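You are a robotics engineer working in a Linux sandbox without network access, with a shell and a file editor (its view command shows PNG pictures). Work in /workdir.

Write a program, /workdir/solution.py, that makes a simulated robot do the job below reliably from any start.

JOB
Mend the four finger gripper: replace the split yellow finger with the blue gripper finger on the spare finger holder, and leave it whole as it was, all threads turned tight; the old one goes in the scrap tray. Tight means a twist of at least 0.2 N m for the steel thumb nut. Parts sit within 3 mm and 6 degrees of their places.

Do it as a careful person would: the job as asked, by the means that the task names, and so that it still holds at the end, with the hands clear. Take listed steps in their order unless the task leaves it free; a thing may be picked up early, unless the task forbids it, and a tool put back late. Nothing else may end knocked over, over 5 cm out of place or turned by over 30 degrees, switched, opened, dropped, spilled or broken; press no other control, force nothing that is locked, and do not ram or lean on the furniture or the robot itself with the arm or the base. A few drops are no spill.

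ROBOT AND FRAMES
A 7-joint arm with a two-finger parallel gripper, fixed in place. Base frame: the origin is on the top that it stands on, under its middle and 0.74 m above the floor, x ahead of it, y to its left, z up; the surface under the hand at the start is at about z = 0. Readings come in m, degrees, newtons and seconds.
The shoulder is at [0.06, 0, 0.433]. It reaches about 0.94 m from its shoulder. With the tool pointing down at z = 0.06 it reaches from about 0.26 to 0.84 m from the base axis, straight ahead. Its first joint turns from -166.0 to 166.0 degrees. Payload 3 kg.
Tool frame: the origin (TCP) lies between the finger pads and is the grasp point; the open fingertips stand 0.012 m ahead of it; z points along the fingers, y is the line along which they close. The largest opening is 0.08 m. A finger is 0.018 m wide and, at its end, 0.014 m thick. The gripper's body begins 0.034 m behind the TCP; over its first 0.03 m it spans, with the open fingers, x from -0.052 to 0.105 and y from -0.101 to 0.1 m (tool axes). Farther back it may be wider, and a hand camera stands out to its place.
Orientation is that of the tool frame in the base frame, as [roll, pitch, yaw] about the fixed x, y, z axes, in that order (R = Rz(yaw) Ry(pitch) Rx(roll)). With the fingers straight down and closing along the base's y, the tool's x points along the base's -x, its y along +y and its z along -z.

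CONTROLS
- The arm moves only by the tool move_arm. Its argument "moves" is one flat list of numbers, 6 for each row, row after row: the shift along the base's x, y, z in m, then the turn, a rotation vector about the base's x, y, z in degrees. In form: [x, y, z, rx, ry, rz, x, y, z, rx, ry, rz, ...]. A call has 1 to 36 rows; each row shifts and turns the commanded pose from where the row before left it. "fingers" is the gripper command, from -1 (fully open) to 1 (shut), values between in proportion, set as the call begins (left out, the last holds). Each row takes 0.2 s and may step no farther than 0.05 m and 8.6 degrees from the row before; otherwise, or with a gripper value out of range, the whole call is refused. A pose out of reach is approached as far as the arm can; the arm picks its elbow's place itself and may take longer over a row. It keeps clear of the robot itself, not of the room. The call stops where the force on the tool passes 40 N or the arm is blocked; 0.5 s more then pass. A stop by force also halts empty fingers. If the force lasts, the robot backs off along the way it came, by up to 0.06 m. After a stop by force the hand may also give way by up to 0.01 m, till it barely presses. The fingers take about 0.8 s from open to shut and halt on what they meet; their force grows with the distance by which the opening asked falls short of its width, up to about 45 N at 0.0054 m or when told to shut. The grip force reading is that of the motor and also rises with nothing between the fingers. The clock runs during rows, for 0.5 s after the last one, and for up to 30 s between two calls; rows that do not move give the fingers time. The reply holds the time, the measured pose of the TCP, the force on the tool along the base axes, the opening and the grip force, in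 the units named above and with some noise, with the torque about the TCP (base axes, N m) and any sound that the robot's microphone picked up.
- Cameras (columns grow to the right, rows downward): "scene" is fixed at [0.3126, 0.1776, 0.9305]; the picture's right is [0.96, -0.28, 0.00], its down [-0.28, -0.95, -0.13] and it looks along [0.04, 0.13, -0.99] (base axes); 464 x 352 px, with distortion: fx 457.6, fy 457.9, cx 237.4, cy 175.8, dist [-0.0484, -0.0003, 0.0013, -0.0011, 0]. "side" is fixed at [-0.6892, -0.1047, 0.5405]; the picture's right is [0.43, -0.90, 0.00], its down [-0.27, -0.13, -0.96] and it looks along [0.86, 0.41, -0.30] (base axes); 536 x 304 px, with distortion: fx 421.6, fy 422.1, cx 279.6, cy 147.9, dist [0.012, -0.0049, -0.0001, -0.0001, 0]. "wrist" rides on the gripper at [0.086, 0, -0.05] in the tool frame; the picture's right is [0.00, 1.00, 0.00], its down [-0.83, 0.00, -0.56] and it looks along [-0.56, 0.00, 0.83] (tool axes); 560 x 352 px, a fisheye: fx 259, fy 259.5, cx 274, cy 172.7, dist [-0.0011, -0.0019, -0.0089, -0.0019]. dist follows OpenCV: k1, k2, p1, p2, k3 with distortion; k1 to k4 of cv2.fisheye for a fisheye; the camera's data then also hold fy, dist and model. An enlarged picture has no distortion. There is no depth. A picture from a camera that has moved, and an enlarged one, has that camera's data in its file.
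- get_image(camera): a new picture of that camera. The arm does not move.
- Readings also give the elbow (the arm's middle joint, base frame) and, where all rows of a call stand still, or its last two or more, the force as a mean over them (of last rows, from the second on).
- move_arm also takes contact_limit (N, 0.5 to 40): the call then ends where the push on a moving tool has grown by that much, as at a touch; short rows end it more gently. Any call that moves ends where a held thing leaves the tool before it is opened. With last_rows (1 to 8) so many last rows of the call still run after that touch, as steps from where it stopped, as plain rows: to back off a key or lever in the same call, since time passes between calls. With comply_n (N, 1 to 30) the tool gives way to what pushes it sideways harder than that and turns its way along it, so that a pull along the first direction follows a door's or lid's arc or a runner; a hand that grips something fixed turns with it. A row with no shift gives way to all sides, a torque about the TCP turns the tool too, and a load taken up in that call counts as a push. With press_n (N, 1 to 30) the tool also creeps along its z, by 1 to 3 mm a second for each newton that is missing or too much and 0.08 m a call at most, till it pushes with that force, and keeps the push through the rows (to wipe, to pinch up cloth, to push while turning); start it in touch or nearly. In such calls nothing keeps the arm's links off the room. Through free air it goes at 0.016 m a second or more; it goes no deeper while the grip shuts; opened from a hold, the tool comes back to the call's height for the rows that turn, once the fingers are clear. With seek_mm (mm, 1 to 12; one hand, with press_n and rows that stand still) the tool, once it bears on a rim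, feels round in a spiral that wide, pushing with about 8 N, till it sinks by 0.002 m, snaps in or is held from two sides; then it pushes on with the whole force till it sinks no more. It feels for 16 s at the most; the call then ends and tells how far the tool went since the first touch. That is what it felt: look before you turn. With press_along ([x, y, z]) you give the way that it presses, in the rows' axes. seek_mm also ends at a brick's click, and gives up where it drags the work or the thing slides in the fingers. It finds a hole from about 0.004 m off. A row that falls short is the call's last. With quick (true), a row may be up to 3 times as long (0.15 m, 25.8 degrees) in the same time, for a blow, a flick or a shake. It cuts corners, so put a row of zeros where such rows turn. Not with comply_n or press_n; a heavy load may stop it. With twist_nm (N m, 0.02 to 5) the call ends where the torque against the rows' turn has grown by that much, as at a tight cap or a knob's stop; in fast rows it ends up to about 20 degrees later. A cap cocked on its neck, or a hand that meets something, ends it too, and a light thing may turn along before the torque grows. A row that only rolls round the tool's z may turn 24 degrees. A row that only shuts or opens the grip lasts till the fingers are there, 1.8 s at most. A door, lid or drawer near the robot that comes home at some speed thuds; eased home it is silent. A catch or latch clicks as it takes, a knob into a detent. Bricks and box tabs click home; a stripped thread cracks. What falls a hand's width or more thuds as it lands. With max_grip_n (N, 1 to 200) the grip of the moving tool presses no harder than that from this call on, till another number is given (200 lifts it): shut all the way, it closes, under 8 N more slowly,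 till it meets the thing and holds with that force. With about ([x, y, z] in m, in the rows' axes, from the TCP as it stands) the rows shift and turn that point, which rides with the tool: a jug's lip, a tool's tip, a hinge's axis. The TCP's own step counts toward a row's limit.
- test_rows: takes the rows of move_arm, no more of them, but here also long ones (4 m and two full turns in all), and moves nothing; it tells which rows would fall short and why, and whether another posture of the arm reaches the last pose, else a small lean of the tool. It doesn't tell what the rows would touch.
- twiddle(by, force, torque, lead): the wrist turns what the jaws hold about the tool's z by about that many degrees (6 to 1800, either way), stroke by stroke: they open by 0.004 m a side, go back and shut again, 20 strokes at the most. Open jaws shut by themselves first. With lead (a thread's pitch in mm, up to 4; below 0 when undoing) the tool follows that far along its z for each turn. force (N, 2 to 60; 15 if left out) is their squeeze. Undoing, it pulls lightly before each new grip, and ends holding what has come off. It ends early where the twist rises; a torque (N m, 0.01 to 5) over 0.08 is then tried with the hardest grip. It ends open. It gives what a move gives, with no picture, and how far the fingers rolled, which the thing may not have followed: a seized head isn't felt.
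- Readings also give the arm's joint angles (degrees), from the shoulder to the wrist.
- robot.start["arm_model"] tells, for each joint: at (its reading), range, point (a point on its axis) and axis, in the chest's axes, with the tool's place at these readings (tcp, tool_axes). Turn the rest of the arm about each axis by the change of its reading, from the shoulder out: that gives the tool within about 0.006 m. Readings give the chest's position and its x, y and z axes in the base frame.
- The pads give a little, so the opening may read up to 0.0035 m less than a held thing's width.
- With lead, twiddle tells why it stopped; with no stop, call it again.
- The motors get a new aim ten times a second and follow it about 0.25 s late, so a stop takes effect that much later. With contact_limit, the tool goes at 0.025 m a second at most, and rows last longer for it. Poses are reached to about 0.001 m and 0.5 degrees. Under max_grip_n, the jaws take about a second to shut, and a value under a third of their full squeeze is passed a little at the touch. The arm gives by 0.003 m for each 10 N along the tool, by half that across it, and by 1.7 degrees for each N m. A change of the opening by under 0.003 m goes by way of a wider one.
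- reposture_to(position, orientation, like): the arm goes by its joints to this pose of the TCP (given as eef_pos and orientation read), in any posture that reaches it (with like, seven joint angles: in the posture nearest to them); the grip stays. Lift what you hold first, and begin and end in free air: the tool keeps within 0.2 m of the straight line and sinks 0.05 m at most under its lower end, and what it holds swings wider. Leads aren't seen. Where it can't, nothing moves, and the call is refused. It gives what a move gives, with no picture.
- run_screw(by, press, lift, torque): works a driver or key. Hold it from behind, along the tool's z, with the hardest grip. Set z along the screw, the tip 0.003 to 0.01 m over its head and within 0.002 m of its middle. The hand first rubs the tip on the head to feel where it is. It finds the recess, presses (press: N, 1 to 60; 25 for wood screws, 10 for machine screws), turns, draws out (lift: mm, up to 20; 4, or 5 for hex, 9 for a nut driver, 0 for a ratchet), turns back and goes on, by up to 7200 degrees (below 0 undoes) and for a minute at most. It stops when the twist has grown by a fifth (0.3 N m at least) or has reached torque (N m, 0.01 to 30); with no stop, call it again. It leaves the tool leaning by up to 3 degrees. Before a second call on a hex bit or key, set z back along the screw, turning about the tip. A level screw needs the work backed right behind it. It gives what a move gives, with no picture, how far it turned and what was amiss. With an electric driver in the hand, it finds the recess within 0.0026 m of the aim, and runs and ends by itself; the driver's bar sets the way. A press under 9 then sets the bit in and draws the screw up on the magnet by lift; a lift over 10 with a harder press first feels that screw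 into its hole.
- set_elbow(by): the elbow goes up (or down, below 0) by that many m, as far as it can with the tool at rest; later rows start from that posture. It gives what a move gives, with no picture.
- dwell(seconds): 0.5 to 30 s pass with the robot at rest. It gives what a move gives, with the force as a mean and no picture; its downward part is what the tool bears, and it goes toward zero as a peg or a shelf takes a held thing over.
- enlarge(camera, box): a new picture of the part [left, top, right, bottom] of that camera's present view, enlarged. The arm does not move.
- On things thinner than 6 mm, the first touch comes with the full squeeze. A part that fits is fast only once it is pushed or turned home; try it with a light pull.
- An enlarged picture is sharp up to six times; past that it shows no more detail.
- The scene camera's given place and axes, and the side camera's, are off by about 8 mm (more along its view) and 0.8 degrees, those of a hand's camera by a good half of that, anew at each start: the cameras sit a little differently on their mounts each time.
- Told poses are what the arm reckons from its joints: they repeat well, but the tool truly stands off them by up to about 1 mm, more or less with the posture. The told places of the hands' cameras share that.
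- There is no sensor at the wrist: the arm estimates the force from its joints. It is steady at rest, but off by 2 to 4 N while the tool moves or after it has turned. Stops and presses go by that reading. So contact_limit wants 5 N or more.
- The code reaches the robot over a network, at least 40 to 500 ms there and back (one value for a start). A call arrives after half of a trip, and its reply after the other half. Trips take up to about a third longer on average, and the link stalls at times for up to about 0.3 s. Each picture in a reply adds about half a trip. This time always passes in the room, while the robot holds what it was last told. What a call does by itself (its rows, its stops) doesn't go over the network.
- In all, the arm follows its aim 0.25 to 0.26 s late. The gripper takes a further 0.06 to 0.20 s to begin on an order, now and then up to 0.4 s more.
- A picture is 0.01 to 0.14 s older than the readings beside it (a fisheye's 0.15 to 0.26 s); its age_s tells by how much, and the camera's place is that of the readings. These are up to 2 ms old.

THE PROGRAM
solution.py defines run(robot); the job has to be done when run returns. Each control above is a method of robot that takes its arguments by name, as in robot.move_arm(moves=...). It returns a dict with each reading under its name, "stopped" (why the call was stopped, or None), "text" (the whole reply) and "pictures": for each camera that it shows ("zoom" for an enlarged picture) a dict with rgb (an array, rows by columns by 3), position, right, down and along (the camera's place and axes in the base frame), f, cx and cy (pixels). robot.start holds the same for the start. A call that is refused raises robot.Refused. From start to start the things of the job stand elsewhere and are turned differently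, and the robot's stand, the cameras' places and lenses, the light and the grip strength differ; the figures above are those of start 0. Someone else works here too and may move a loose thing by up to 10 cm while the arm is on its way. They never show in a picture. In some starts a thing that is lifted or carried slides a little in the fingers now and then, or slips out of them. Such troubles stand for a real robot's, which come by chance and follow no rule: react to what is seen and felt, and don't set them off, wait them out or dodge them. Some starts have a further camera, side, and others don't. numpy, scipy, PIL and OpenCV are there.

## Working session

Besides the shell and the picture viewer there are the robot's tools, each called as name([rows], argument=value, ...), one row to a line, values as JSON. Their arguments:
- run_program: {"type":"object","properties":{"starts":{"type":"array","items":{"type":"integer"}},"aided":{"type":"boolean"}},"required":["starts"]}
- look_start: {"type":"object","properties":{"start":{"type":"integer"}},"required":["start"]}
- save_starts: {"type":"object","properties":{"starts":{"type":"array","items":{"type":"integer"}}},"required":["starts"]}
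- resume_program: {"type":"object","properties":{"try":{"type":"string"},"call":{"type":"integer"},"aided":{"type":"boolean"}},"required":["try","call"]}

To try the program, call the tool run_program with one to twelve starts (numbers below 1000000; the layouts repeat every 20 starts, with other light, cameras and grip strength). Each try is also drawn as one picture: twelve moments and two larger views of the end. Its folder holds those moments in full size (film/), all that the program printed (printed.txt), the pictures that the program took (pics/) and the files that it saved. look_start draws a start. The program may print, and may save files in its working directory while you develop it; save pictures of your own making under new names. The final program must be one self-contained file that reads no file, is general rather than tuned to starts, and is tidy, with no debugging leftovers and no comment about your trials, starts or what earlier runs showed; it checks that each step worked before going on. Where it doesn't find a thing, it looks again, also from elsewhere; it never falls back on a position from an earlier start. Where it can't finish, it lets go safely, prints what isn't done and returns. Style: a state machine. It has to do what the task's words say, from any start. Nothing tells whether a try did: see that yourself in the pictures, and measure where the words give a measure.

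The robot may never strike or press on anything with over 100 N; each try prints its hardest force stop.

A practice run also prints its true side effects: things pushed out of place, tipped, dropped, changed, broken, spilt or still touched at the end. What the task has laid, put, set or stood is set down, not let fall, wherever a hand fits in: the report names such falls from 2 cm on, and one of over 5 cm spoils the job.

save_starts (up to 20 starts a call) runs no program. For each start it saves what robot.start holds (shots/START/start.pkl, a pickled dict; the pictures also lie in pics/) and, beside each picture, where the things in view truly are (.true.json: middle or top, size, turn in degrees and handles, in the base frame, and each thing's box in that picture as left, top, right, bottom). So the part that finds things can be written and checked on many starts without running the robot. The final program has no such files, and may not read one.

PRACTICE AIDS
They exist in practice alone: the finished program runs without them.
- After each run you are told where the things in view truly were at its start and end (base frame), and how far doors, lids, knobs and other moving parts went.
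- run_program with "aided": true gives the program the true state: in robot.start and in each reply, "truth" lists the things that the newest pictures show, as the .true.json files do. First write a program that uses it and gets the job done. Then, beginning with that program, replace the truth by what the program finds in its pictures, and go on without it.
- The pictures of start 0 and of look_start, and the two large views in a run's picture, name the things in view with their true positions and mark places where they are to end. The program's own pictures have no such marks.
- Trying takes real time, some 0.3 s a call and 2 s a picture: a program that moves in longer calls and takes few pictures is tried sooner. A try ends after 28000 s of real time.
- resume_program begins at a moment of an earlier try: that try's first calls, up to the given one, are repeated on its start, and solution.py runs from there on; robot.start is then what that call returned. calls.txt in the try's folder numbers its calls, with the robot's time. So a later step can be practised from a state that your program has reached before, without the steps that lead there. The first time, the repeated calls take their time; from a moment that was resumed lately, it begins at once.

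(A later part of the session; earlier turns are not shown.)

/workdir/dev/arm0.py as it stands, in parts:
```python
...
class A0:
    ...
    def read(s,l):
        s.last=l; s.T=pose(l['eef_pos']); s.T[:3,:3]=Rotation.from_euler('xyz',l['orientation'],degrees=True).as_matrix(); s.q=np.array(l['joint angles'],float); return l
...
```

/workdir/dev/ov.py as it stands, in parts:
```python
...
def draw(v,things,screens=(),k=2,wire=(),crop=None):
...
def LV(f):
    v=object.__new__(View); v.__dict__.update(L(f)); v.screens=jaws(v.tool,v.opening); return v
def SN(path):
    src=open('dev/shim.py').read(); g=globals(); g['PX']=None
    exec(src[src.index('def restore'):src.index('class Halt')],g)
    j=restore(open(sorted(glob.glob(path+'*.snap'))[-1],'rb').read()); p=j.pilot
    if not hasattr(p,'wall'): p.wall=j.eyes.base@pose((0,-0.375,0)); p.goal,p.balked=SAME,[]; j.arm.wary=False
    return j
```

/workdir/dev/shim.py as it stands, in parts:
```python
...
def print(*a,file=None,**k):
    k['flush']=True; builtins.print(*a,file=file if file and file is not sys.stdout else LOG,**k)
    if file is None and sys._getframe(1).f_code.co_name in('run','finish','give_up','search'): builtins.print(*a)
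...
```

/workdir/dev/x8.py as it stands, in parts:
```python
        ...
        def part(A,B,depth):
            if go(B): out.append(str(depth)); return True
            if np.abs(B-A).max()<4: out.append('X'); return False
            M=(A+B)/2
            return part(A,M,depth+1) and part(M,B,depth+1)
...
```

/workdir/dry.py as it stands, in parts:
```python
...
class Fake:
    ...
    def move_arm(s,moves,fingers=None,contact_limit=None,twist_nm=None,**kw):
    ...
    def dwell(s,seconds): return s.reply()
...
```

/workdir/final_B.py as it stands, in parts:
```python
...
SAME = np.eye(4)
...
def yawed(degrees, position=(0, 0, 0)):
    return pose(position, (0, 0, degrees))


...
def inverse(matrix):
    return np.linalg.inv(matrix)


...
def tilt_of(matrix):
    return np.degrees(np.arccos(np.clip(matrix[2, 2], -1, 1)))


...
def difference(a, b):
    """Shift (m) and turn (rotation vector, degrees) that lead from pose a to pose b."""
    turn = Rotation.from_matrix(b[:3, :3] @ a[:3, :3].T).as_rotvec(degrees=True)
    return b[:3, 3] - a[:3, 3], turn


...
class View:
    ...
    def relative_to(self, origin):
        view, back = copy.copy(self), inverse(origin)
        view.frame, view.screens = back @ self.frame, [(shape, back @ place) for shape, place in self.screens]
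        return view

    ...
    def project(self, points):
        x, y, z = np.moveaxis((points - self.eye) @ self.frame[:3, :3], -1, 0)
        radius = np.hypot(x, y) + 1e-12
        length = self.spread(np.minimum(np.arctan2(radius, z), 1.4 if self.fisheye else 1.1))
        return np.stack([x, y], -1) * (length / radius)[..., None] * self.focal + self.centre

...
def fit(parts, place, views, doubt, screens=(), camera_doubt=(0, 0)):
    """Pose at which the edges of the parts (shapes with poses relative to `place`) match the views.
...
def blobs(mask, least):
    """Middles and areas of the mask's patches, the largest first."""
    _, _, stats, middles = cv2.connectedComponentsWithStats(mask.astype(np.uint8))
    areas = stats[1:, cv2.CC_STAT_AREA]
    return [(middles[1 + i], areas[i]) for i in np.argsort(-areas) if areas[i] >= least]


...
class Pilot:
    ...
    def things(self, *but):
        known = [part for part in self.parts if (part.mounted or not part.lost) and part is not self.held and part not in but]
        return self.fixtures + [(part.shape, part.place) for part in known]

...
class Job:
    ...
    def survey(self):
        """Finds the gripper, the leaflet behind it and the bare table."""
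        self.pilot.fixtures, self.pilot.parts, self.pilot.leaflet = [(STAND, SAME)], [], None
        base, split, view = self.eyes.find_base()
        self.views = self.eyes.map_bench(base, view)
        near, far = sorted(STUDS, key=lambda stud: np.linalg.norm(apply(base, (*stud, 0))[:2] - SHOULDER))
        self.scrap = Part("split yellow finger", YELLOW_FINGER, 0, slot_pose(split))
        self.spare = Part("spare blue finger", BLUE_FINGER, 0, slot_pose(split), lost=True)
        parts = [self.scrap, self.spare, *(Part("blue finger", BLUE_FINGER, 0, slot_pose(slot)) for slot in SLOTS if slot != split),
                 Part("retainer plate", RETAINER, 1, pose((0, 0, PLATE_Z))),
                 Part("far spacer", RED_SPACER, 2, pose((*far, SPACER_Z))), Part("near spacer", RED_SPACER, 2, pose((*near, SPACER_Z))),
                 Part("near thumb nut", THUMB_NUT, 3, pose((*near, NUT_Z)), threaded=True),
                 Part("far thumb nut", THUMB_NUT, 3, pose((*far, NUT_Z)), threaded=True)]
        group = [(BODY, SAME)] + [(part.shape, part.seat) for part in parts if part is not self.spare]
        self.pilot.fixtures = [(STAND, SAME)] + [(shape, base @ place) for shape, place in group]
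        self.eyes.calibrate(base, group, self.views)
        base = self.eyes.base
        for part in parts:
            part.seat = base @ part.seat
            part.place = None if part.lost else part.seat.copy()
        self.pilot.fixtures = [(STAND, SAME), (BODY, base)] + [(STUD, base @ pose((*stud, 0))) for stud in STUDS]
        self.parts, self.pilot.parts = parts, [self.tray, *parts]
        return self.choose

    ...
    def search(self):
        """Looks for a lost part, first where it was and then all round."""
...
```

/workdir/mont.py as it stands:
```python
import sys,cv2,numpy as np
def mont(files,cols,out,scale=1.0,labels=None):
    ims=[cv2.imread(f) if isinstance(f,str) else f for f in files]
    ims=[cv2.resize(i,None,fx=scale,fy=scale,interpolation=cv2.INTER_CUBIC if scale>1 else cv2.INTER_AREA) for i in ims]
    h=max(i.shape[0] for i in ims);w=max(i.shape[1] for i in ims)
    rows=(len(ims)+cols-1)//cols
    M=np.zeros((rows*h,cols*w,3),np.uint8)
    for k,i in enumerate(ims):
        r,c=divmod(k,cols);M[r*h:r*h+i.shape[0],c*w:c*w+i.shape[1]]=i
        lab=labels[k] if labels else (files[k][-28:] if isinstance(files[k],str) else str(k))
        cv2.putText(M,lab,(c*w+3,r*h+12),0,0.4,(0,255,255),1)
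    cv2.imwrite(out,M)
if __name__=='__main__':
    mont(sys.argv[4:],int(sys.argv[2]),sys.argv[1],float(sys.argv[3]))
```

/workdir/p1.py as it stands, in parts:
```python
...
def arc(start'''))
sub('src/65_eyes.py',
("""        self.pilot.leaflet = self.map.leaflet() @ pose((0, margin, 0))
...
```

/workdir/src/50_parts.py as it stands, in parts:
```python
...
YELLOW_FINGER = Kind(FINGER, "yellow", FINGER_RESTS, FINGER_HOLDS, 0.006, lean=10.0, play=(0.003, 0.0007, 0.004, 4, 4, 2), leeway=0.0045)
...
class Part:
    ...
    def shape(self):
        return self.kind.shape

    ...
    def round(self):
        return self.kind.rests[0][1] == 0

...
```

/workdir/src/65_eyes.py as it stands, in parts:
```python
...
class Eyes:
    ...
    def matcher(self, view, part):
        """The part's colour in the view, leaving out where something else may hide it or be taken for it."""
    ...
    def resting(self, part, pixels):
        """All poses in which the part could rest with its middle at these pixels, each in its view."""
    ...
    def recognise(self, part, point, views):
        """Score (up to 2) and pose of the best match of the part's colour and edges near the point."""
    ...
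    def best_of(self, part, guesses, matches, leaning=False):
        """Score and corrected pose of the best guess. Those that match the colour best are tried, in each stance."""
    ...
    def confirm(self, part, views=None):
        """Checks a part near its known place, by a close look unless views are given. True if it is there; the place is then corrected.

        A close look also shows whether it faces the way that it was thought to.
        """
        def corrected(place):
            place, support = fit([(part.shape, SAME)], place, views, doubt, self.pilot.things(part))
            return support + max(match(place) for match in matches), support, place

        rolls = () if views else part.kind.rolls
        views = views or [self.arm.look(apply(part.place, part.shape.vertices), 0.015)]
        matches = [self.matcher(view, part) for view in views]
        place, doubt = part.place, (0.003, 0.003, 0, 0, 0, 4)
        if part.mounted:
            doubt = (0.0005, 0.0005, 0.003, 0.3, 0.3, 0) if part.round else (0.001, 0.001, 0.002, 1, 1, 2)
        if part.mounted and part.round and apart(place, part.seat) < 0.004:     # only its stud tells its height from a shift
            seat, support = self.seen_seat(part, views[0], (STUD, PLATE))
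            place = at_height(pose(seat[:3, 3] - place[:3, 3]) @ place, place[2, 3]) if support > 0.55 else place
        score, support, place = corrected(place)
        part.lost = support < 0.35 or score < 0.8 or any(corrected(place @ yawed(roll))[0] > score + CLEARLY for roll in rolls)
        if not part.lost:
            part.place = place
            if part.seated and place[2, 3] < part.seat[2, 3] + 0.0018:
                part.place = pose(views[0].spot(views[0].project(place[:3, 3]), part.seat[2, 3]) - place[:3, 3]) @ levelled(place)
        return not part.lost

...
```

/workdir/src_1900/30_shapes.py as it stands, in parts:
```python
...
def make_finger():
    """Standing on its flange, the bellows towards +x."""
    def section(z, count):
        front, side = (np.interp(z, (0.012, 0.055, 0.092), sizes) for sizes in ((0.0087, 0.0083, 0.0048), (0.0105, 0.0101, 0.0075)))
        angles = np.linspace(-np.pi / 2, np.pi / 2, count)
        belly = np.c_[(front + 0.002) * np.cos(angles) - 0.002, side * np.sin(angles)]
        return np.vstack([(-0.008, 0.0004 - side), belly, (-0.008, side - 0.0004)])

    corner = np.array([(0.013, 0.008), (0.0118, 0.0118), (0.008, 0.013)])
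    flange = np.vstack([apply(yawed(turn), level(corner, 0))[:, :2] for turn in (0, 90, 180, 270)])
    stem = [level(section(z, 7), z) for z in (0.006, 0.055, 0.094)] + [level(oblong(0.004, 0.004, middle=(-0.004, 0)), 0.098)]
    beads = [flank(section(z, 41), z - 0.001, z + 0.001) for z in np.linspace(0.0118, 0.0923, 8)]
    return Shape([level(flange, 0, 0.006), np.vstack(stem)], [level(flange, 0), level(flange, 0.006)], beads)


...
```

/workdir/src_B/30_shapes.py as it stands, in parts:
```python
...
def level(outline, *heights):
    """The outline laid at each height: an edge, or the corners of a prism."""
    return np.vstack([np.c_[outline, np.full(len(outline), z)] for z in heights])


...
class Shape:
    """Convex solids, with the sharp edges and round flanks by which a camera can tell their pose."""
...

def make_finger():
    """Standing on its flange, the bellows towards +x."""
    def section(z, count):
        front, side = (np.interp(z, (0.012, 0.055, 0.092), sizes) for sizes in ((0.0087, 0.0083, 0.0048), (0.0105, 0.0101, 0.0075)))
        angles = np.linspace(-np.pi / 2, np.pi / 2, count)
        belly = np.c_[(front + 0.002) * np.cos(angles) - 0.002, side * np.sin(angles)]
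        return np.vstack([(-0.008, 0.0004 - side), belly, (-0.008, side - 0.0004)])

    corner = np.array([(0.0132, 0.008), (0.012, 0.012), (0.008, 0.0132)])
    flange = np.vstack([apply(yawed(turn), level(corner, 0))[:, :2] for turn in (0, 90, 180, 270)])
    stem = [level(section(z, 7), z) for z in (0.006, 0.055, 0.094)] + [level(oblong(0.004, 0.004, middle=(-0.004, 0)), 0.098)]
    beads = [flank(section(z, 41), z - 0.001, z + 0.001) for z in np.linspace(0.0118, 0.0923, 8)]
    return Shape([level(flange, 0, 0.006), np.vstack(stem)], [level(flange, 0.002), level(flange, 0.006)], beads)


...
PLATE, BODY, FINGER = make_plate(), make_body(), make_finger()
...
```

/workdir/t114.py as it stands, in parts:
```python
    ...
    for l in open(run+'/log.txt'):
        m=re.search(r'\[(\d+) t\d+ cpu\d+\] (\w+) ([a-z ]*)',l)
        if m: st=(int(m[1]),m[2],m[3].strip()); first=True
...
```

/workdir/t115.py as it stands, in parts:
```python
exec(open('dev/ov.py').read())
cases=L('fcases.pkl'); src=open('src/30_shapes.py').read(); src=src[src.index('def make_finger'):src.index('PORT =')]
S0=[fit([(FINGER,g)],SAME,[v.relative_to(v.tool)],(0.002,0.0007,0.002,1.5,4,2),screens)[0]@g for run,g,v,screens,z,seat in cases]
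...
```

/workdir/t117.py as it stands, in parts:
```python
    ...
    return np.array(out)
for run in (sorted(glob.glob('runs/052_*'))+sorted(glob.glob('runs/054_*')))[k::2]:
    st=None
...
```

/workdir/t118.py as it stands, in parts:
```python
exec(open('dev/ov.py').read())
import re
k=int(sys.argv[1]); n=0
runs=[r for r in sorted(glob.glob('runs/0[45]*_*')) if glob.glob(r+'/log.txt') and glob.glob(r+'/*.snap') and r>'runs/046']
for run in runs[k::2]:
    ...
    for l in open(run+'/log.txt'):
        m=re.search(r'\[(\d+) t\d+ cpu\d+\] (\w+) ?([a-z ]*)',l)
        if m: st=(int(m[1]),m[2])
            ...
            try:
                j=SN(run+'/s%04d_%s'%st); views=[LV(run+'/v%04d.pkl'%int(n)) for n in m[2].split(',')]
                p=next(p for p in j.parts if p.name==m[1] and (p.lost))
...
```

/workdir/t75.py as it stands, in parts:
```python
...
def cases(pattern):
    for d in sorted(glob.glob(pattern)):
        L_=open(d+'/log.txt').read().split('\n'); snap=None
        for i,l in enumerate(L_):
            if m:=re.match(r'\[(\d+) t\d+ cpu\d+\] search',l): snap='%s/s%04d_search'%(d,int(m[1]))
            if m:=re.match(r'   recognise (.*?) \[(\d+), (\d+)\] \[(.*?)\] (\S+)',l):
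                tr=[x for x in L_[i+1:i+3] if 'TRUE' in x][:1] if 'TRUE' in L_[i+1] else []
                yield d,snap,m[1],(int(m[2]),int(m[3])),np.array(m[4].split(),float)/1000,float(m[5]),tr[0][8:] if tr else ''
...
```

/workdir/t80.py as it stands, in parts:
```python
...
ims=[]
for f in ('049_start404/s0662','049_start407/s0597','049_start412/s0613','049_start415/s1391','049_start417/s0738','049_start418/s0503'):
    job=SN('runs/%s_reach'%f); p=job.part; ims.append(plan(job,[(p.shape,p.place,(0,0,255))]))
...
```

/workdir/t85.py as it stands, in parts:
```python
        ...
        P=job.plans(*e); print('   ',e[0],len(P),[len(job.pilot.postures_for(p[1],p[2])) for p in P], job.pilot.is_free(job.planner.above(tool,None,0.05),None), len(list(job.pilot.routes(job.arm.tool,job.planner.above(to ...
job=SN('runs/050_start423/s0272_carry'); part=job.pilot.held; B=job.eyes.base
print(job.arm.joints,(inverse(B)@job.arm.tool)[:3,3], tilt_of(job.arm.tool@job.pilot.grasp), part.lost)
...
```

View /workdir/v/a.png

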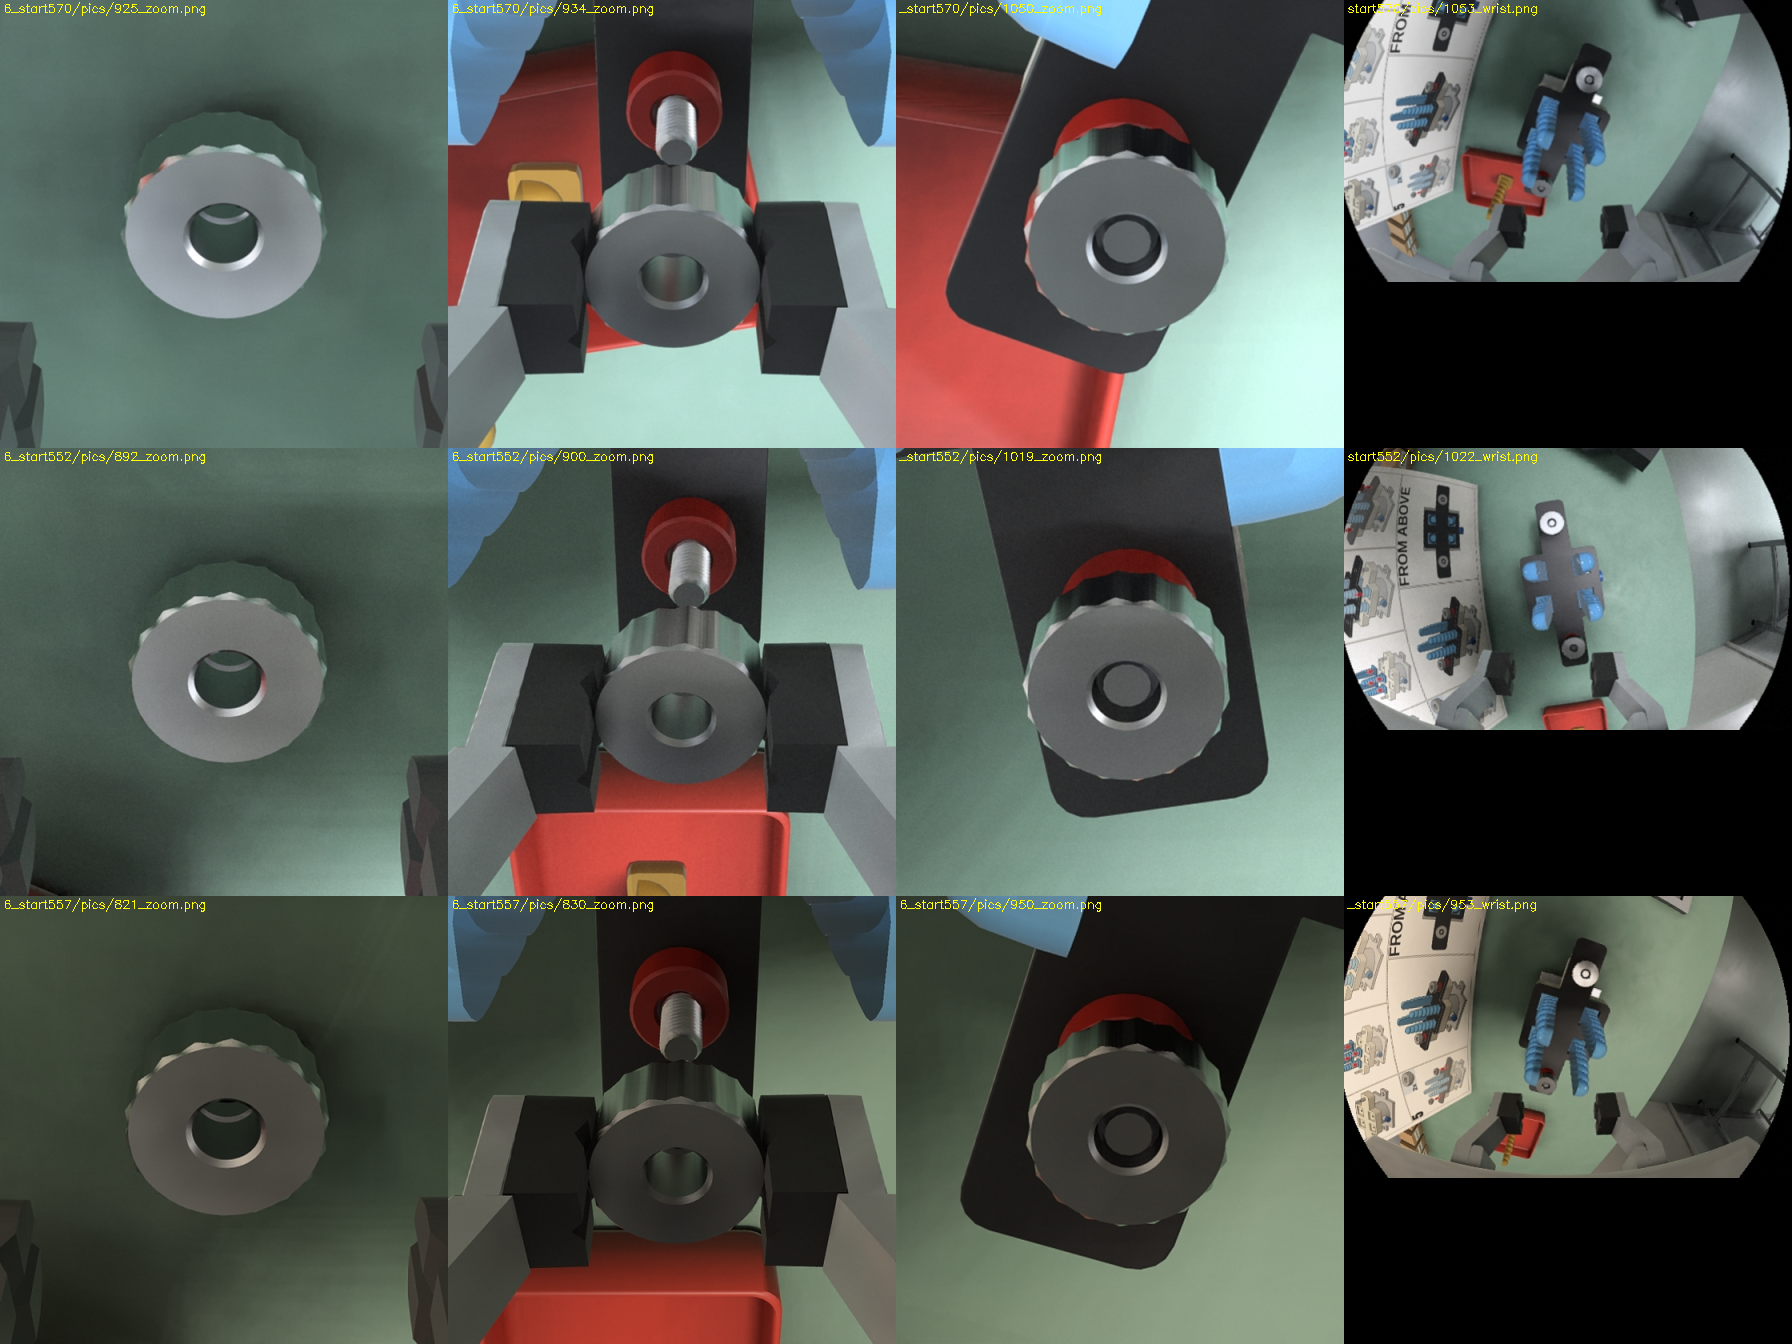

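```bash
cd /workdir && cat > t119.py <<'E'
exec(open('dev/ov.py').read())
import re
src=open('src/30_shapes.py').read(); body=src[src.index('def make_finger'):src.index('PORT = ')]
def variant(a=None,b=None):
    g=dict(globals()); s=body
    if a: assert a in s; s=s.replace(a,b)
    exec(s,g); return g['make_finger']()
E0="[level(flange, 0.002), level(flange, 0.006)]"
V={'new':variant(),'old':variant(E0,"[level(flange, 0), level(flange, 0.006)]"),
 'z1':variant(E0,"[level(flange, 0.001), level(flange, 0.006)]"),
 'cham':variant("[level(flange, 0, 0.006), np.vstack(stem)], "+E0,"[np.vstack([level(0.87*flange, 0), level(flange, 0.002, 0.006)]), np.vstack(stem)], [level(0.87*flange,0),level(flange, 0.002), level(flange, 0.006)]"),
 'cham2':variant("[level(flange, 0, 0.006), np.vstack(stem)], "+E0,"[np.vstack([level(0.87*flange, 0), level(flange, 0.002, 0.006)]), np.vstack(stem)], [level(flange, 0.002), level(flange, 0.006)]")}
ims=[]
for run,ns in (('050_start431',(62,65)),('050_start431',(86,89)),('050_start431',(201,204)),('050_start423',(89,92)),('050_start426',(105,108)),('049_start404',(608,611)),('050_start426',(469,472))):
    run='runs/'+run
    for l in open(run+'/log.txt'):
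        m=re.search(r'\[(\d+) t\d+ cpu\d+\] (\w+) ?([a-z ]*)',l)
        if m: st=(int(m[1]),m[2])
        m=re.search(r'recognise ([a-z ]*blue finger) \[%d, %d\] \[([^\]]+)\]'%ns,l)
        if m: break
    j=SN(run+'/s%04d_%s'%st); views=[LV(run+'/v%04d.pkl'%n) for n in ns]; p=j.spare
    ms=[j.eyes.matcher(v,p) for v in views]
    pix=[]
    for match in ms:
        patches=blobs(ndimage.binary_opening(match.colour & match.judged, iterations=2), 30)[:4]; near=match.view.project(np.array(m[2].split(),float)/1000)
        pix.append((match.view, max(patches, key=lambda patch: np.sqrt(patch[1]) - np.linalg.norm(patch[0] - near))[0]))
    q,P=j.eyes.best_of(p,j.eyes.resting(p,pix),ms)
    print(run,ns,'%.2f'%q)
    for name,sh in V.items():
        print('   ',name,[('%.2f'%fit([(sh,SAME)],P@yawed(r),views,(0.003,0.003,0.00075,1.5,1.5,9),j.pilot.things(p))[1]) for r in (0,90,180,270)])
    for v in views:
        c=v.project(P[:3,3]); im=draw(v,[(FINGER,P)],k=2); x,y=np.clip((c*2).astype(int)-150,0,im.shape[0]-300); ims.append(im[y:y+300,x:x+300])
mont(ims,5,'v/a.png',1.0)
E
python3 t119.py
```

```text
runs/050_start431 (62, 65) 1.58
    new ['0.72', '0.49', '0.53', '0.45']
    old ['0.86', '0.63', '0.66', '0.58']
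    z1 ['0.73', '0.47', '0.51', '0.48']
    cham ['0.76', '0.54', '0.57', '0.46']
    cham2 ['0.71', '0.48', '0.52', '0.46']
runs/050_start431 (86, 89) 1.59
    new ['0.69', '0.48', '0.53', '0.46']
    old ['0.88', '0.65', '0.66', '0.56']
    z1 ['0.71', '0.48', '0.49', '0.47']
    cham ['0.75', '0.56', '0.57', '0.47']
    cham2 ['0.69', '0.47', '0.52', '0.45']
runs/050_start431 (201, 204) 1.36
    new ['0.52', '0.48', '0.38', '0.44']
    old ['0.75', '0.59', '0.54', '0.47']
    z1 ['0.66', '0.54', '0.42', '0.39']
    cham ['0.67', '0.50', '0.45', '0.45']
    cham2 ['0.51', '0.46', '0.35', '0.42']
runs/050_start423 (89, 92) 1.55
    new ['0.76', '0.42', '0.39', '0.51']
    old ['0.89', '0.49', '0.48', '0.51']
    z1 ['0.82', '0.51', '0.47', '0.56']
    cham ['0.76', '0.47', '0.42', '0.52']
    cham2 ['0.76', '0.42', '0.39', '0.51']
runs/050_start426 (105, 108) 1.39
    new ['0.53', '0.33', '0.52', '0.53']
    old ['0.58', '0.39', '0.60', '0.58']
    z1 ['0.49', '0.34', '0.54', '0.48']
    cham ['0.52', '0.46', '0.65', '0.60']
    cham2 ['0.49', '0.45', '0.52', '0.50']
runs/049_start404 (608, 611) 1.67
    new ['0.75', '0.55', '0.59', '0.50']
    old ['0.90', '0.71', '0.72', '0.66']
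    z1 ['0.82', '0.66', '0.61', '0.58']
    cham ['0.71', '0.65', '0.65', '0.60']
    cham2 ['0.75', '0.59', '0.58', '0.49']
runs/050_start426 (469, 472) 1.51
    new ['0.63', '0.49', '0.55', '0.42']
    old ['0.72', '0.59', '0.60', '0.55']
    z1 ['0.64', '0.53', '0.52', '0.39']
    cham ['0.59', '0.50', '0.52', '0.50']
    cham2 ['0.62', '0.50', '0.49', '0.39']
```

View /workdir/v/a.png

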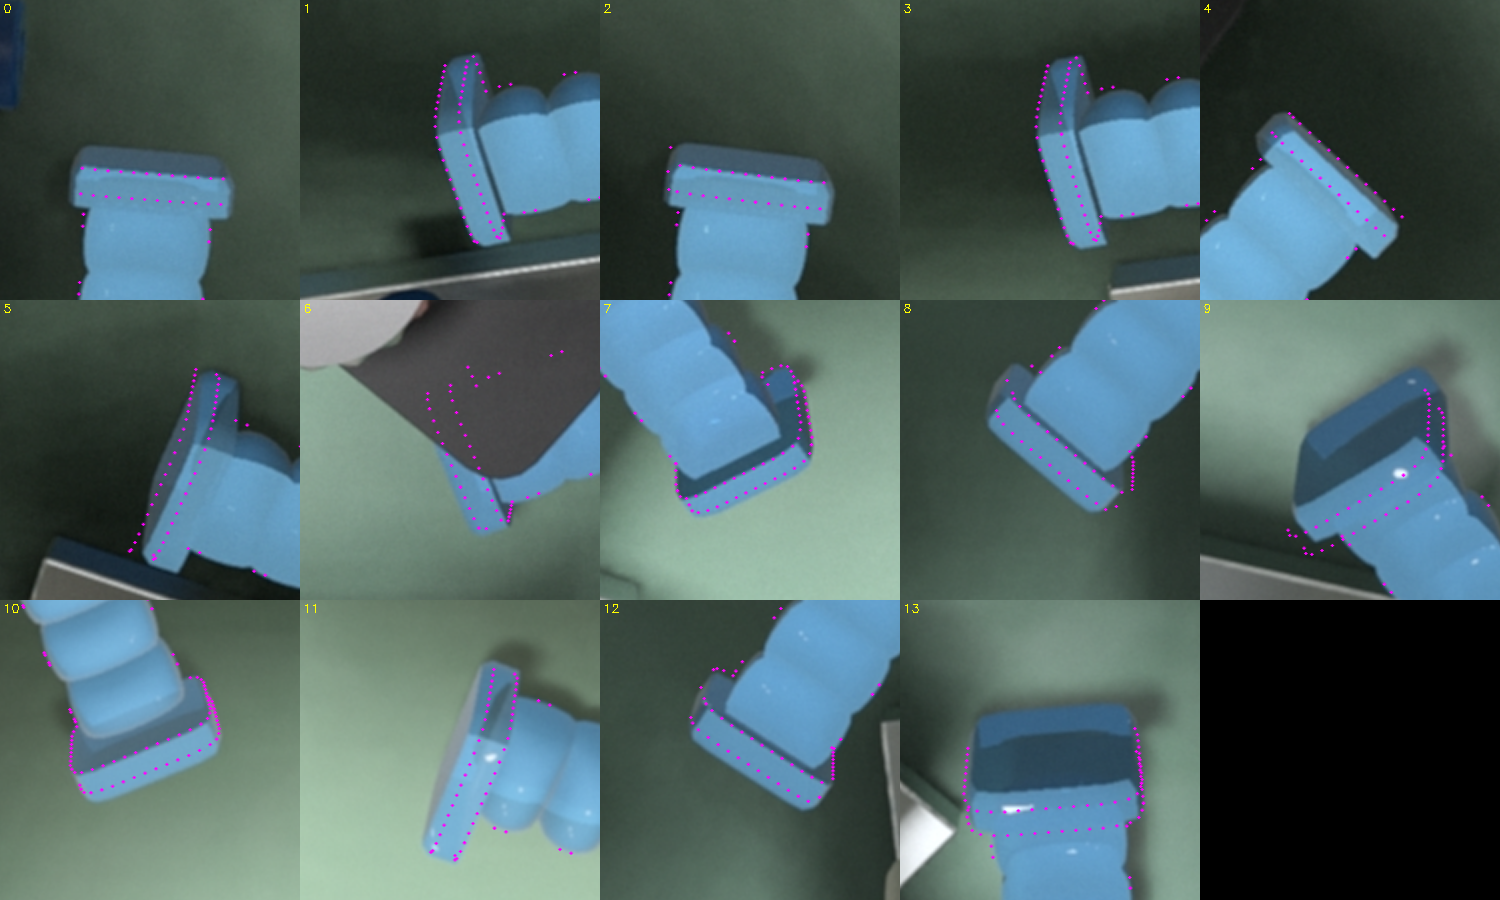

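```bash
cd /workdir && cat > t120.py <<'E'
exec(open('dev/ov.py').read())
import re
src=open('src/30_shapes.py').read(); body=src[src.index('def make_finger'):src.index('PORT = ')]
def variant(a=None,b=None):
    g=dict(globals()); s=body
    if a: assert a in s; s=s.replace(a,b)
    exec(s,g); return g['make_finger']()
E0="[level(flange, 0, 0.006), np.vstack(stem)], [level(flange, 0.002), level(flange, 0.006)]"
def tap(s,t=1.0,z=0.006): return variant(E0,f"[np.vstack([level({s}*flange,0),level({t}*flange,{z})]), np.vstack(stem)], [level({s}*flange,0),level({t}*flange,{z})]")
V={'B':variant(),'1.0':tap(1.0),'0.97':tap(0.97),'0.95':tap(0.95),'0.93':tap(0.93),'0.91':tap(0.91),'0.95/1.02':tap(0.95,1.02),'.93/z6.5':tap(0.93,1,0.0065)}
k=int(sys.argv[1]); cases=[]
if k==0:
  for run,ns in (('050_start431',(62,65)),('050_start431',(86,89)),('050_start431',(201,204)),('050_start423',(89,92)),('049_start404',(608,611)),('050_start426',(469,472))):
    run='runs/'+run
    for l in open(run+'/log.txt'):
        m=re.search(r'\[(\d+) t\d+ cpu\d+\] (\w+) ?([a-z ]*)',l)
        if m: st=(int(m[1]),m[2])
        m=re.search(r'recognise ([a-z ]*blue finger) \[%d, %d\] \[([^\]]+)\]'%ns,l)
        if m: break
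    j=SN(run+'/s%04d_%s'%st); views=[LV(run+'/v%04d.pkl'%n) for n in ns]; p=j.spare
    q,P=j.eyes.recognise(p,np.array(m[2].split(),float)/1000,views); cases.append((P,views,(0.003,0.003,0.00075,1.5,1.5,9),j.pilot.things(p)))
  for name,sh in V.items():
    qs=[fit([(sh,SAME)],P,v,d,s)[1] for P,v,d,s in cases]; print('lying',name,np.round(qs,2),'%.3f'%np.mean(qs))
else:
  for run in (sorted(glob.glob('runs/052_*'))+sorted(glob.glob('runs/054_*'))):
    st=None
    for l in open(run+'/log.txt'):
        m=re.search(r'\[(\d+) t\d+ cpu\d+\] (\w+) ([a-z ]*)',l)
        if m: st=(int(m[1]),m[2],m[3].strip()); first=True
        m=re.search(r'fit locate_in_hand \[(\d+)\] q ([\d.]+)',l)
        if m and first and st[2]=='split yellow finger':
            first=False; j=SN(run+'/s%04d_%s'%st[:2]); v=LV(run+'/v%04d.pkl'%int(m[1])); j.arm.tool=v.tool
            if tilt_of(v.tool@j.pilot.grasp)<20: cases.append((j.pilot.grasp,v.relative_to(v.tool),[(s,inverse(v.tool)@p) for s,p in j.pilot.things()]))
  for name,sh in V.items():
    r=[]
    for g,v,s in cases:
        S,q=fit([(sh,g)],SAME,[v],YELLOW_FINGER.play,s); r.append((q,*(1000*difference(g,S@g)[0])))
    print('hand',name,'median',np.median(r,0).round(2),'mad',np.median(np.abs(r-np.median(r,0)),0).round(2))
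E
python3 t120.py 0 > o1.txt 2>&1 & python3 t120.py 1 > o2.txt 2>&1; wait; cat o1.txt o2.txt
```

```text
lying B [0.72 0.69 0.52 0.76 0.75 0.63] 0.678
lying 1.0 [0.86 0.88 0.75 0.89 0.9  0.72] 0.832
lying 0.97 [0.89 0.9  0.77 0.87 0.9  0.76] 0.848
lying 0.95 [0.9  0.9  0.77 0.89 0.91 0.77] 0.856
lying 0.93 [0.91 0.9  0.76 0.89 0.92 0.82] 0.867
lying 0.91 [0.91 0.91 0.79 0.9  0.89 0.82] 0.870
lying 0.95/1.02 [0.9  0.9  0.76 0.89 0.88 0.78] 0.850
lying .93/z6.5 [0.88 0.88 0.81 0.9  0.85 0.8 ] 0.851
hand B median [ 0.93  1.06 -0.97 -1.17] mad [0.   0.41 0.22 0.34]
hand 1.0 median [ 0.9  -0.02 -0.98 -0.45] mad [0.03 0.5  0.19 0.39]
hand 0.97 median [ 0.91  0.11 -0.99 -0.41] mad [0.01 0.48 0.2  0.32]
hand 0.95 median [ 0.89  0.43 -0.96 -0.53] mad [0.02 0.28 0.2  0.31]
hand 0.93 median [ 0.9   0.72 -0.96 -0.68] mad [0.02 0.36 0.2  0.36]
hand 0.91 median [ 0.9   0.71 -0.96 -0.4 ] mad [0.02 0.2  0.2  0.31]
hand 0.95/1.02 median [ 0.96 -1.06 -1.08  1.59] mad [0.01 0.23 0.26 0.35]
hand .93/z6.5 median [ 0.92  0.38 -0.97  0.07] mad [0.01 0.35 0.2  0.37]
```

```bash
cd /workdir && python3 - <<'E'
p='src/30_shapes.py'; s=open(p).read()
old="    return Shape([level(flange, 0, 0.006), np.vstack(stem)], [level(flange, 0.002), level(flange, 0.006)], beads)"
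assert old in s
s=s.replace(old,"    rims = [level(0.93 * flange, 0), level(flange, 0.006)]\n    return Shape([np.vstack(rims), np.vstack(stem)], rims, beads)")
open(p,'w').write(s)
p='src/65_eyes.py'; s=open(p).read()
s=s.replace("rolls = () if views else part.kind.rolls","rolls = () if views or tilt_of(part.place) > 30 else part.kind.rolls")
s=s.replace("A close look also shows whether it faces the way that it was thought to.","A close look at a standing finger also shows whether it faces the way that it was thought to.")
open(p,'w').write(s)
E
python3 t116.py | tail -5; for s in 557 555; do ls runs/056_start$s/pics/*.png | sed 's/.*\///;s/.png//;s/_zoom/z/;s/_wrist/w/' | sort -n | tr '\n' ' '; echo; done
python3 t114.py 0 > o1.txt 2>&1 & python3 t114.py 1 > o2.txt 2>&1; wait; grep -h finger o1.txt o2.txt; grep -hv "^(" o1.txt o2.txt
```

```text
1.7884464609531001 [0.18   0.2081 0.0015] 22.578307316173948 0.2907304702114928
23 [np.float64(0.8), np.float64(0.87)] q 0.90 [np.float64(0.91), np.float64(0.92)] [0.18   0.2079 0.0012] 22.23681035512397 0.1934031874477026
113 [np.float64(0.59), np.float64(0.75)] q 0.61 [np.float64(0.75), np.float64(0.82)] [0.1803 0.2078 0.0011] 113.98127946665295 2.620265871858711
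203 [np.float64(0.67), np.float64(0.67)] q 0.75 [np.float64(0.82), np.float64(0.85)] [0.1802 0.2078 0.0013] -155.90426762081682 2.0467805177508644
293 [np.float64(0.65), np.float64(0.73)] q 0.66 [np.float64(0.73), np.float64(0.79)] [0.18   0.2078 0.0008] -66.50863923624938 0.9273615579434227
000_scene 000_side 000w 004w 008w 012w 016w 020w 024w 028w 031w 035w 039z 043z 048z 052z 058w 059z 189w 190z 200z 204w 205z 324w 325z 334z 338w 339z 348w 349z 363w 364z 372w 373z 383z 387w 388w 396w 399w 402w 405w 408w 411w 414w 418w 421w 424w 427w 428w 431w 440z 445w 446z 454w 455z 456z 465z 471w 472z 475z 483z 497z 503w 504z 507w 515w 520w 523w 527w 530w 533w 536w 539w 543w 546w 549w 552w 555w 558w 561w 564w 567w 570w 573w 576w 579w 583w 589w 594w 595z 598z 606z 620z 625w 626z 629z 637z 655z 659w 660z 663z 672z 799z 817w 818z 821z 830z 950z 953w 956w 959z 960z 
000_scene 000_side 000w 004w 008w 012w 016w 020w 024w 028w 031w 035w 039z 043z 048z 052z 057w 058z 186w 187z 197z 203w 204z 322w 323z 332z 338w 339z 347w 348z 358z 362w 363z 371w 372z 382z 386w 387w 395w 398w 401w 405w 408w 411w 414w 417w 420w 423w 427w 428w 431w 441z 445w 446z 454w 455z 456z 466z 471w 472z 475z 483z 497z 501w 502z 505w 513w 517w 521w 525w 529w 532w 535w 538w 541w 544w 547w 550w 553w 556w 559w 562w 565w 568w 571w 575w 578w 581w 587w 591w 592z 595z 603z 619z 623w 624z 627z 635z 653z 658w 659z 662z 670z 795z 801w 802z 805z 813z 933z 936w 939w 942z 943z 
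('reach', 'split yellow finger') 6 [ 1.  1.  1. -0.] [1. 1. 1. 0.]
('set_down', 'split yellow finger') 7 [ 1.   1.3 -1.1  1.2] [1.  7.3 5.2 6.7]
('insert', 'spare blue finger') 13 [ 1.   1.7 -0.1  0.4] [1.  4.3 3.8 2.9]
('set_down', 'spare blue finger') 3 [ 1.   0.7 -0.6  0.6] [1.  3.  2.3 1.5]
('release', 'spare blue finger') 7 [1. 1. 1. 0.] [1. 1. 1. 0.]
('reach', 'split yellow finger') 6 [1. 1. 1. 0.] [1. 1. 1. 0.]
('set_down', 'split yellow finger') 5 [ 1.   0.9 -1.6  1.4] [1.  2.1 0.3 1.9]
('insert', 'spare blue finger') 6 [ 1.   1.1 -0.1  1. ] [1.  4.5 3.1 2.9]
('release', 'spare blue finger') 5 [1. 1. 1. 0.] [1. 1. 1. 0.]
```

```bash
cd /workdir && R=runs/056_start557; python3 - <<'E'
import glob,os
R='runs/056_start557'
L=[l.split() for l in open(R+'/calls.txt')]
# picture numbers count enlarge calls too; print call-time steps around the suspects
import json
print(len(L)); 
for i in range(640,780):
    pass
print([ (l[0],l[1],l[3][:4]) for l in L if 330<=int(l[0])<=345])
E
python3 mont.py v/a.png 4 0.7 $R/pics/{325,334,339,349,364,373,799,818}_zoom.png; grep -c . $R/calls.txt; grep -n "reposture" $R/calls.txt | awk -F: '{print $1}' | tr '\n' ' '
```

```text
897
[('330', '725.9', 'move'), ('331', '727.2', 'move'), ('332', '729.5', 'move'), ('333', '731.2', 'move'), ('334', '732.4', 'dwel'), ('335', '732.5', 'enla'), ('336', '736.6', 'move'), ('337', '737.7', 'move'), ('338', '738.8', 'dwel'), ('339', '739.0', 'get_'), ('340', '739.2', 'get_'), ('341', '740.7', 'move'), ('342', '743.5', 'move'), ('343', '744.8', 'move'), ('344', '746.1', 'move'), ('345', '747.1', 'move')]
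897
741 742 743 744 745 746 747 748 749 750 751 752 753 
```

View /workdir/v/a.png

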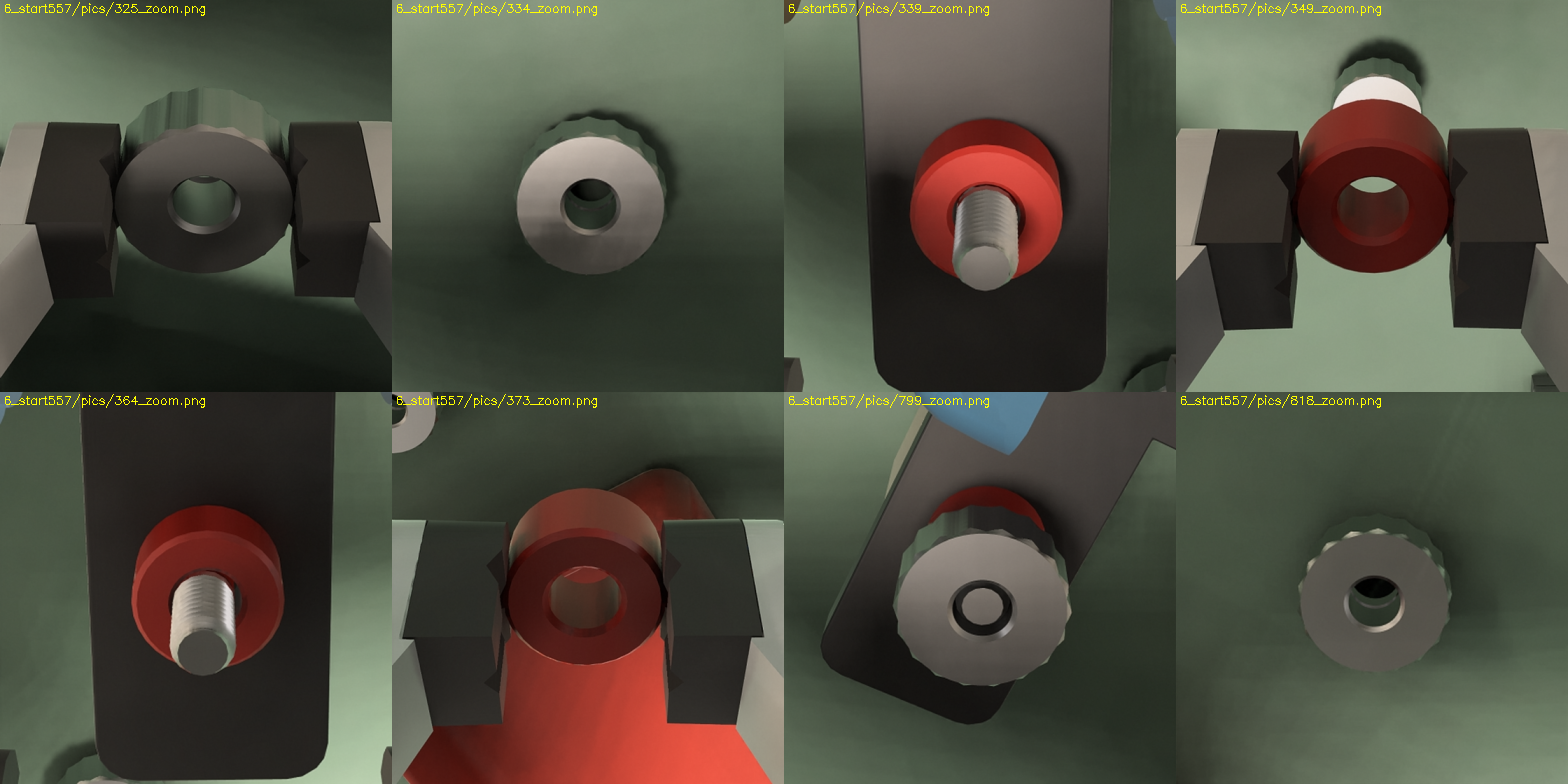

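```bash
cd /workdir && sed -n 305,331p runs/056_start557/calls.txt | tr '\n' ';'; echo; sed -n 303,330p runs/056_start555/calls.txt | tr '\n' ';'; cat > solution.py <<'E'
def run(robot):
    def show(r): print({k:r[k] for k in ('t','eef_pos','orientation','wrist_force','ft_torque','opening','grasp_force')}, r.get('stopped'))
    show(robot.start)
    show(robot.move_arm(moves=[0]*6, fingers=1-0.034/0.04))
    show(robot.dwell(seconds=0.5))
    robot.get_image(camera='wrist'); robot.get_image(camera='scene')
E
```

```text
305 660.0 s move_arm;306 662.2 s move_arm;307 663.5 s move_arm;308 664.6 s move_arm;309 665.7 s move_arm;310 673.6 s move_arm;311 676.9 s move_arm;312 692.9 s move_arm;313 699.9 s move_arm;314 700.8 s move_arm;315 702.0 s dwell;316 702.2 s get_image;317 702.4 s enlarge;318 703.9 s move_arm;319 706.7 s move_arm;320 708.4 s move_arm;321 709.7 s move_arm;322 712.2 s move_arm;323 715.8 s move_arm;324 717.0 s dwell;325 717.2 s get_image;326 717.5 s enlarge;327 719.4 s move_arm;328 721.9 s move_arm;329 724.4 s move_arm;330 725.9 s move_arm;331 727.2 s move_arm;
303 687.9 s get_image;304 688.3 s enlarge;305 690.4 s move_arm;306 692.9 s move_arm;307 694.8 s move_arm;308 696.2 s move_arm;309 697.4 s move_arm;310 699.7 s move_arm;311 701.4 s move_arm;312 702.7 s dwell;313 702.9 s enlarge;314 715.6 s move_arm;315 716.6 s move_arm;316 717.8 s dwell;317 718.0 s get_image;318 718.4 s enlarge;319 719.9 s move_arm;320 722.8 s move_arm;321 724.4 s move_arm;322 725.7 s move_arm;323 728.2 s move_arm;324 731.9 s move_arm;325 733.1 s dwell;326 733.5 s get_image;327 734.0 s enlarge;328 736.1 s move_arm;329 738.6 s move_arm;330 741.1 s move_arm;
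```

resume_program(try="056_start557", call=307)

```text
start 557: the program ran to its end; ended at 666 s after 4 calls; force stops 1, the hardest at 40 N; side effects: none; picture: runs/057_start557/film.png
truly, at the start (base frame, m): blue gripper finger middle [0.368, 0.354, 0.115], turned 135.0 degrees; blue gripper finger middle [0.213, 0.343, 0.049], turned -17.0 degrees; blue gripper finger middle [0.403, 0.318, 0.115], turned -45.0 degrees; blue gripper finger middle [0.375, 0.29, 0.115], turned -45.0 degrees; retainer plate middle [0.371, 0.322, 0.076], turned -135.0 degrees; red spacer middle [0.419, 0.37, 0.085], turned -135.0 degrees; red spacer middle [0.323, 0.274, 0.085], turned -135.0 degrees; steel thumb nut middle [0.419, 0.37, 0.097], turned -135.0 degrees; steel thumb nut middle [0.323, 0.274, 0.097], turned -135.0 degrees; split yellow finger middle [0.339, 0.325, 0.115], turned 135.0 degrees; mend scrap top [0.59, 0.513, 0.004], turned -135.0 degrees; stock carton middle [0.371, -0.103, 0.03], turned -134.0 degrees; stock carton middle [0.327, -0.146, 0.035], turned -136.0 degrees; gripper leaflet middle [0.548, 0.166, 0.133], turned -130.0 degrees; stock carton middle [0.284, -0.19, 0.025], turned -138.0 degrees; stock carton middle [0.24, -0.234, 0.03], turned -133.0 degrees
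truly, at the end (base frame, m): blue gripper finger middle [0.367, 0.354, 0.115], turned 135.0 degrees; blue gripper finger middle [0.213, 0.343, 0.049], turned -17.0 degrees; blue gripper finger middle [0.403, 0.318, 0.115], turned -45.0 degrees; blue gripper finger middle [0.375, 0.29, 0.115], turned -45.0 degrees; retainer plate middle [0.371, 0.322, 0.076], turned -135.0 degrees; red spacer middle [0.419, 0.37, 0.085], turned -134.0 degrees; red spacer middle [0.329, 0.138, 0.005], turned 135.0 degrees; steel thumb nut middle [0.5, 0.419, 0.008], turned -118.0 degrees; steel thumb nut middle [0.287, 0.181, 0.008], turned -170.0 degrees; split yellow finger middle [0.339, 0.325, 0.115], turned 135.0 degrees; mend scrap top [0.59, 0.513, 0.004], turned -135.0 degrees; spare finger holder middle [0.131, 0.223, 0.007], turned -135.0 degrees; gripper leaflet middle [0.548, 0.166, 0.133], turned -130.0 degrees; stock carton middle [0.371, -0.103, 0.03], turned -134.0 degrees; stock carton middle [0.327, -0.146, 0.035], turned -136.0 degrees; stock carton middle [0.284, -0.19, 0.025], turned -138.0 degrees
{'t': 663.5, 'eef_pos': [0.3282, 0.1384, 0.0146], 'orientation': [179.8, -17.1, -45.0], 'wrist_force': [-0.6, 0.6, -0.3], 'ft_torque': [-0.03, -0.07, 0.06], 'opening': 0.0192, 'grasp_force': 27.1} stopped in row 3: the force on the tool changed by as much as was asked; the commanded pose now lies on the row's line, as far along as the tool got
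{'t': 664.6, 'eef_pos': [0.3281, 0.1385, 0.0146], 'orientation': [179.9, -17.1, -45.5], 'wrist_force': [-1.4, 0.0, -1.3], 'ft_torque': [-0.07, -0.1, 0.1], 'opening': 0.0216, 'grasp_force': 0.0} stopped in row 1: the force on the tool passed its limit at 40 N (the readings are from after the stop); the commanded pose is now the measured one
{'t': 665.8, 'eef_pos': [0.3282, 0.1386, 0.0147], 'orientation': [179.9, -17.1, -45.5], 'wrist_force': [-1.1, -0.4, -1.2], 'ft_torque': [-0.04, -0.08, 0.08], 'opening': 0.0216, 'grasp_force': 0.1} None
```

```bash
cd /workdir && ls runs/057_start557/pics; python3 mont.py v/a.png 2 1.4 $(ls runs/057_start557/pics/*wrist.png | tail -1) $(ls runs/057_start557/pics/*scene.png | tail -1)
```

```text
357_wrist.json
357_wrist.png
358_scene.json
358_scene.png
```

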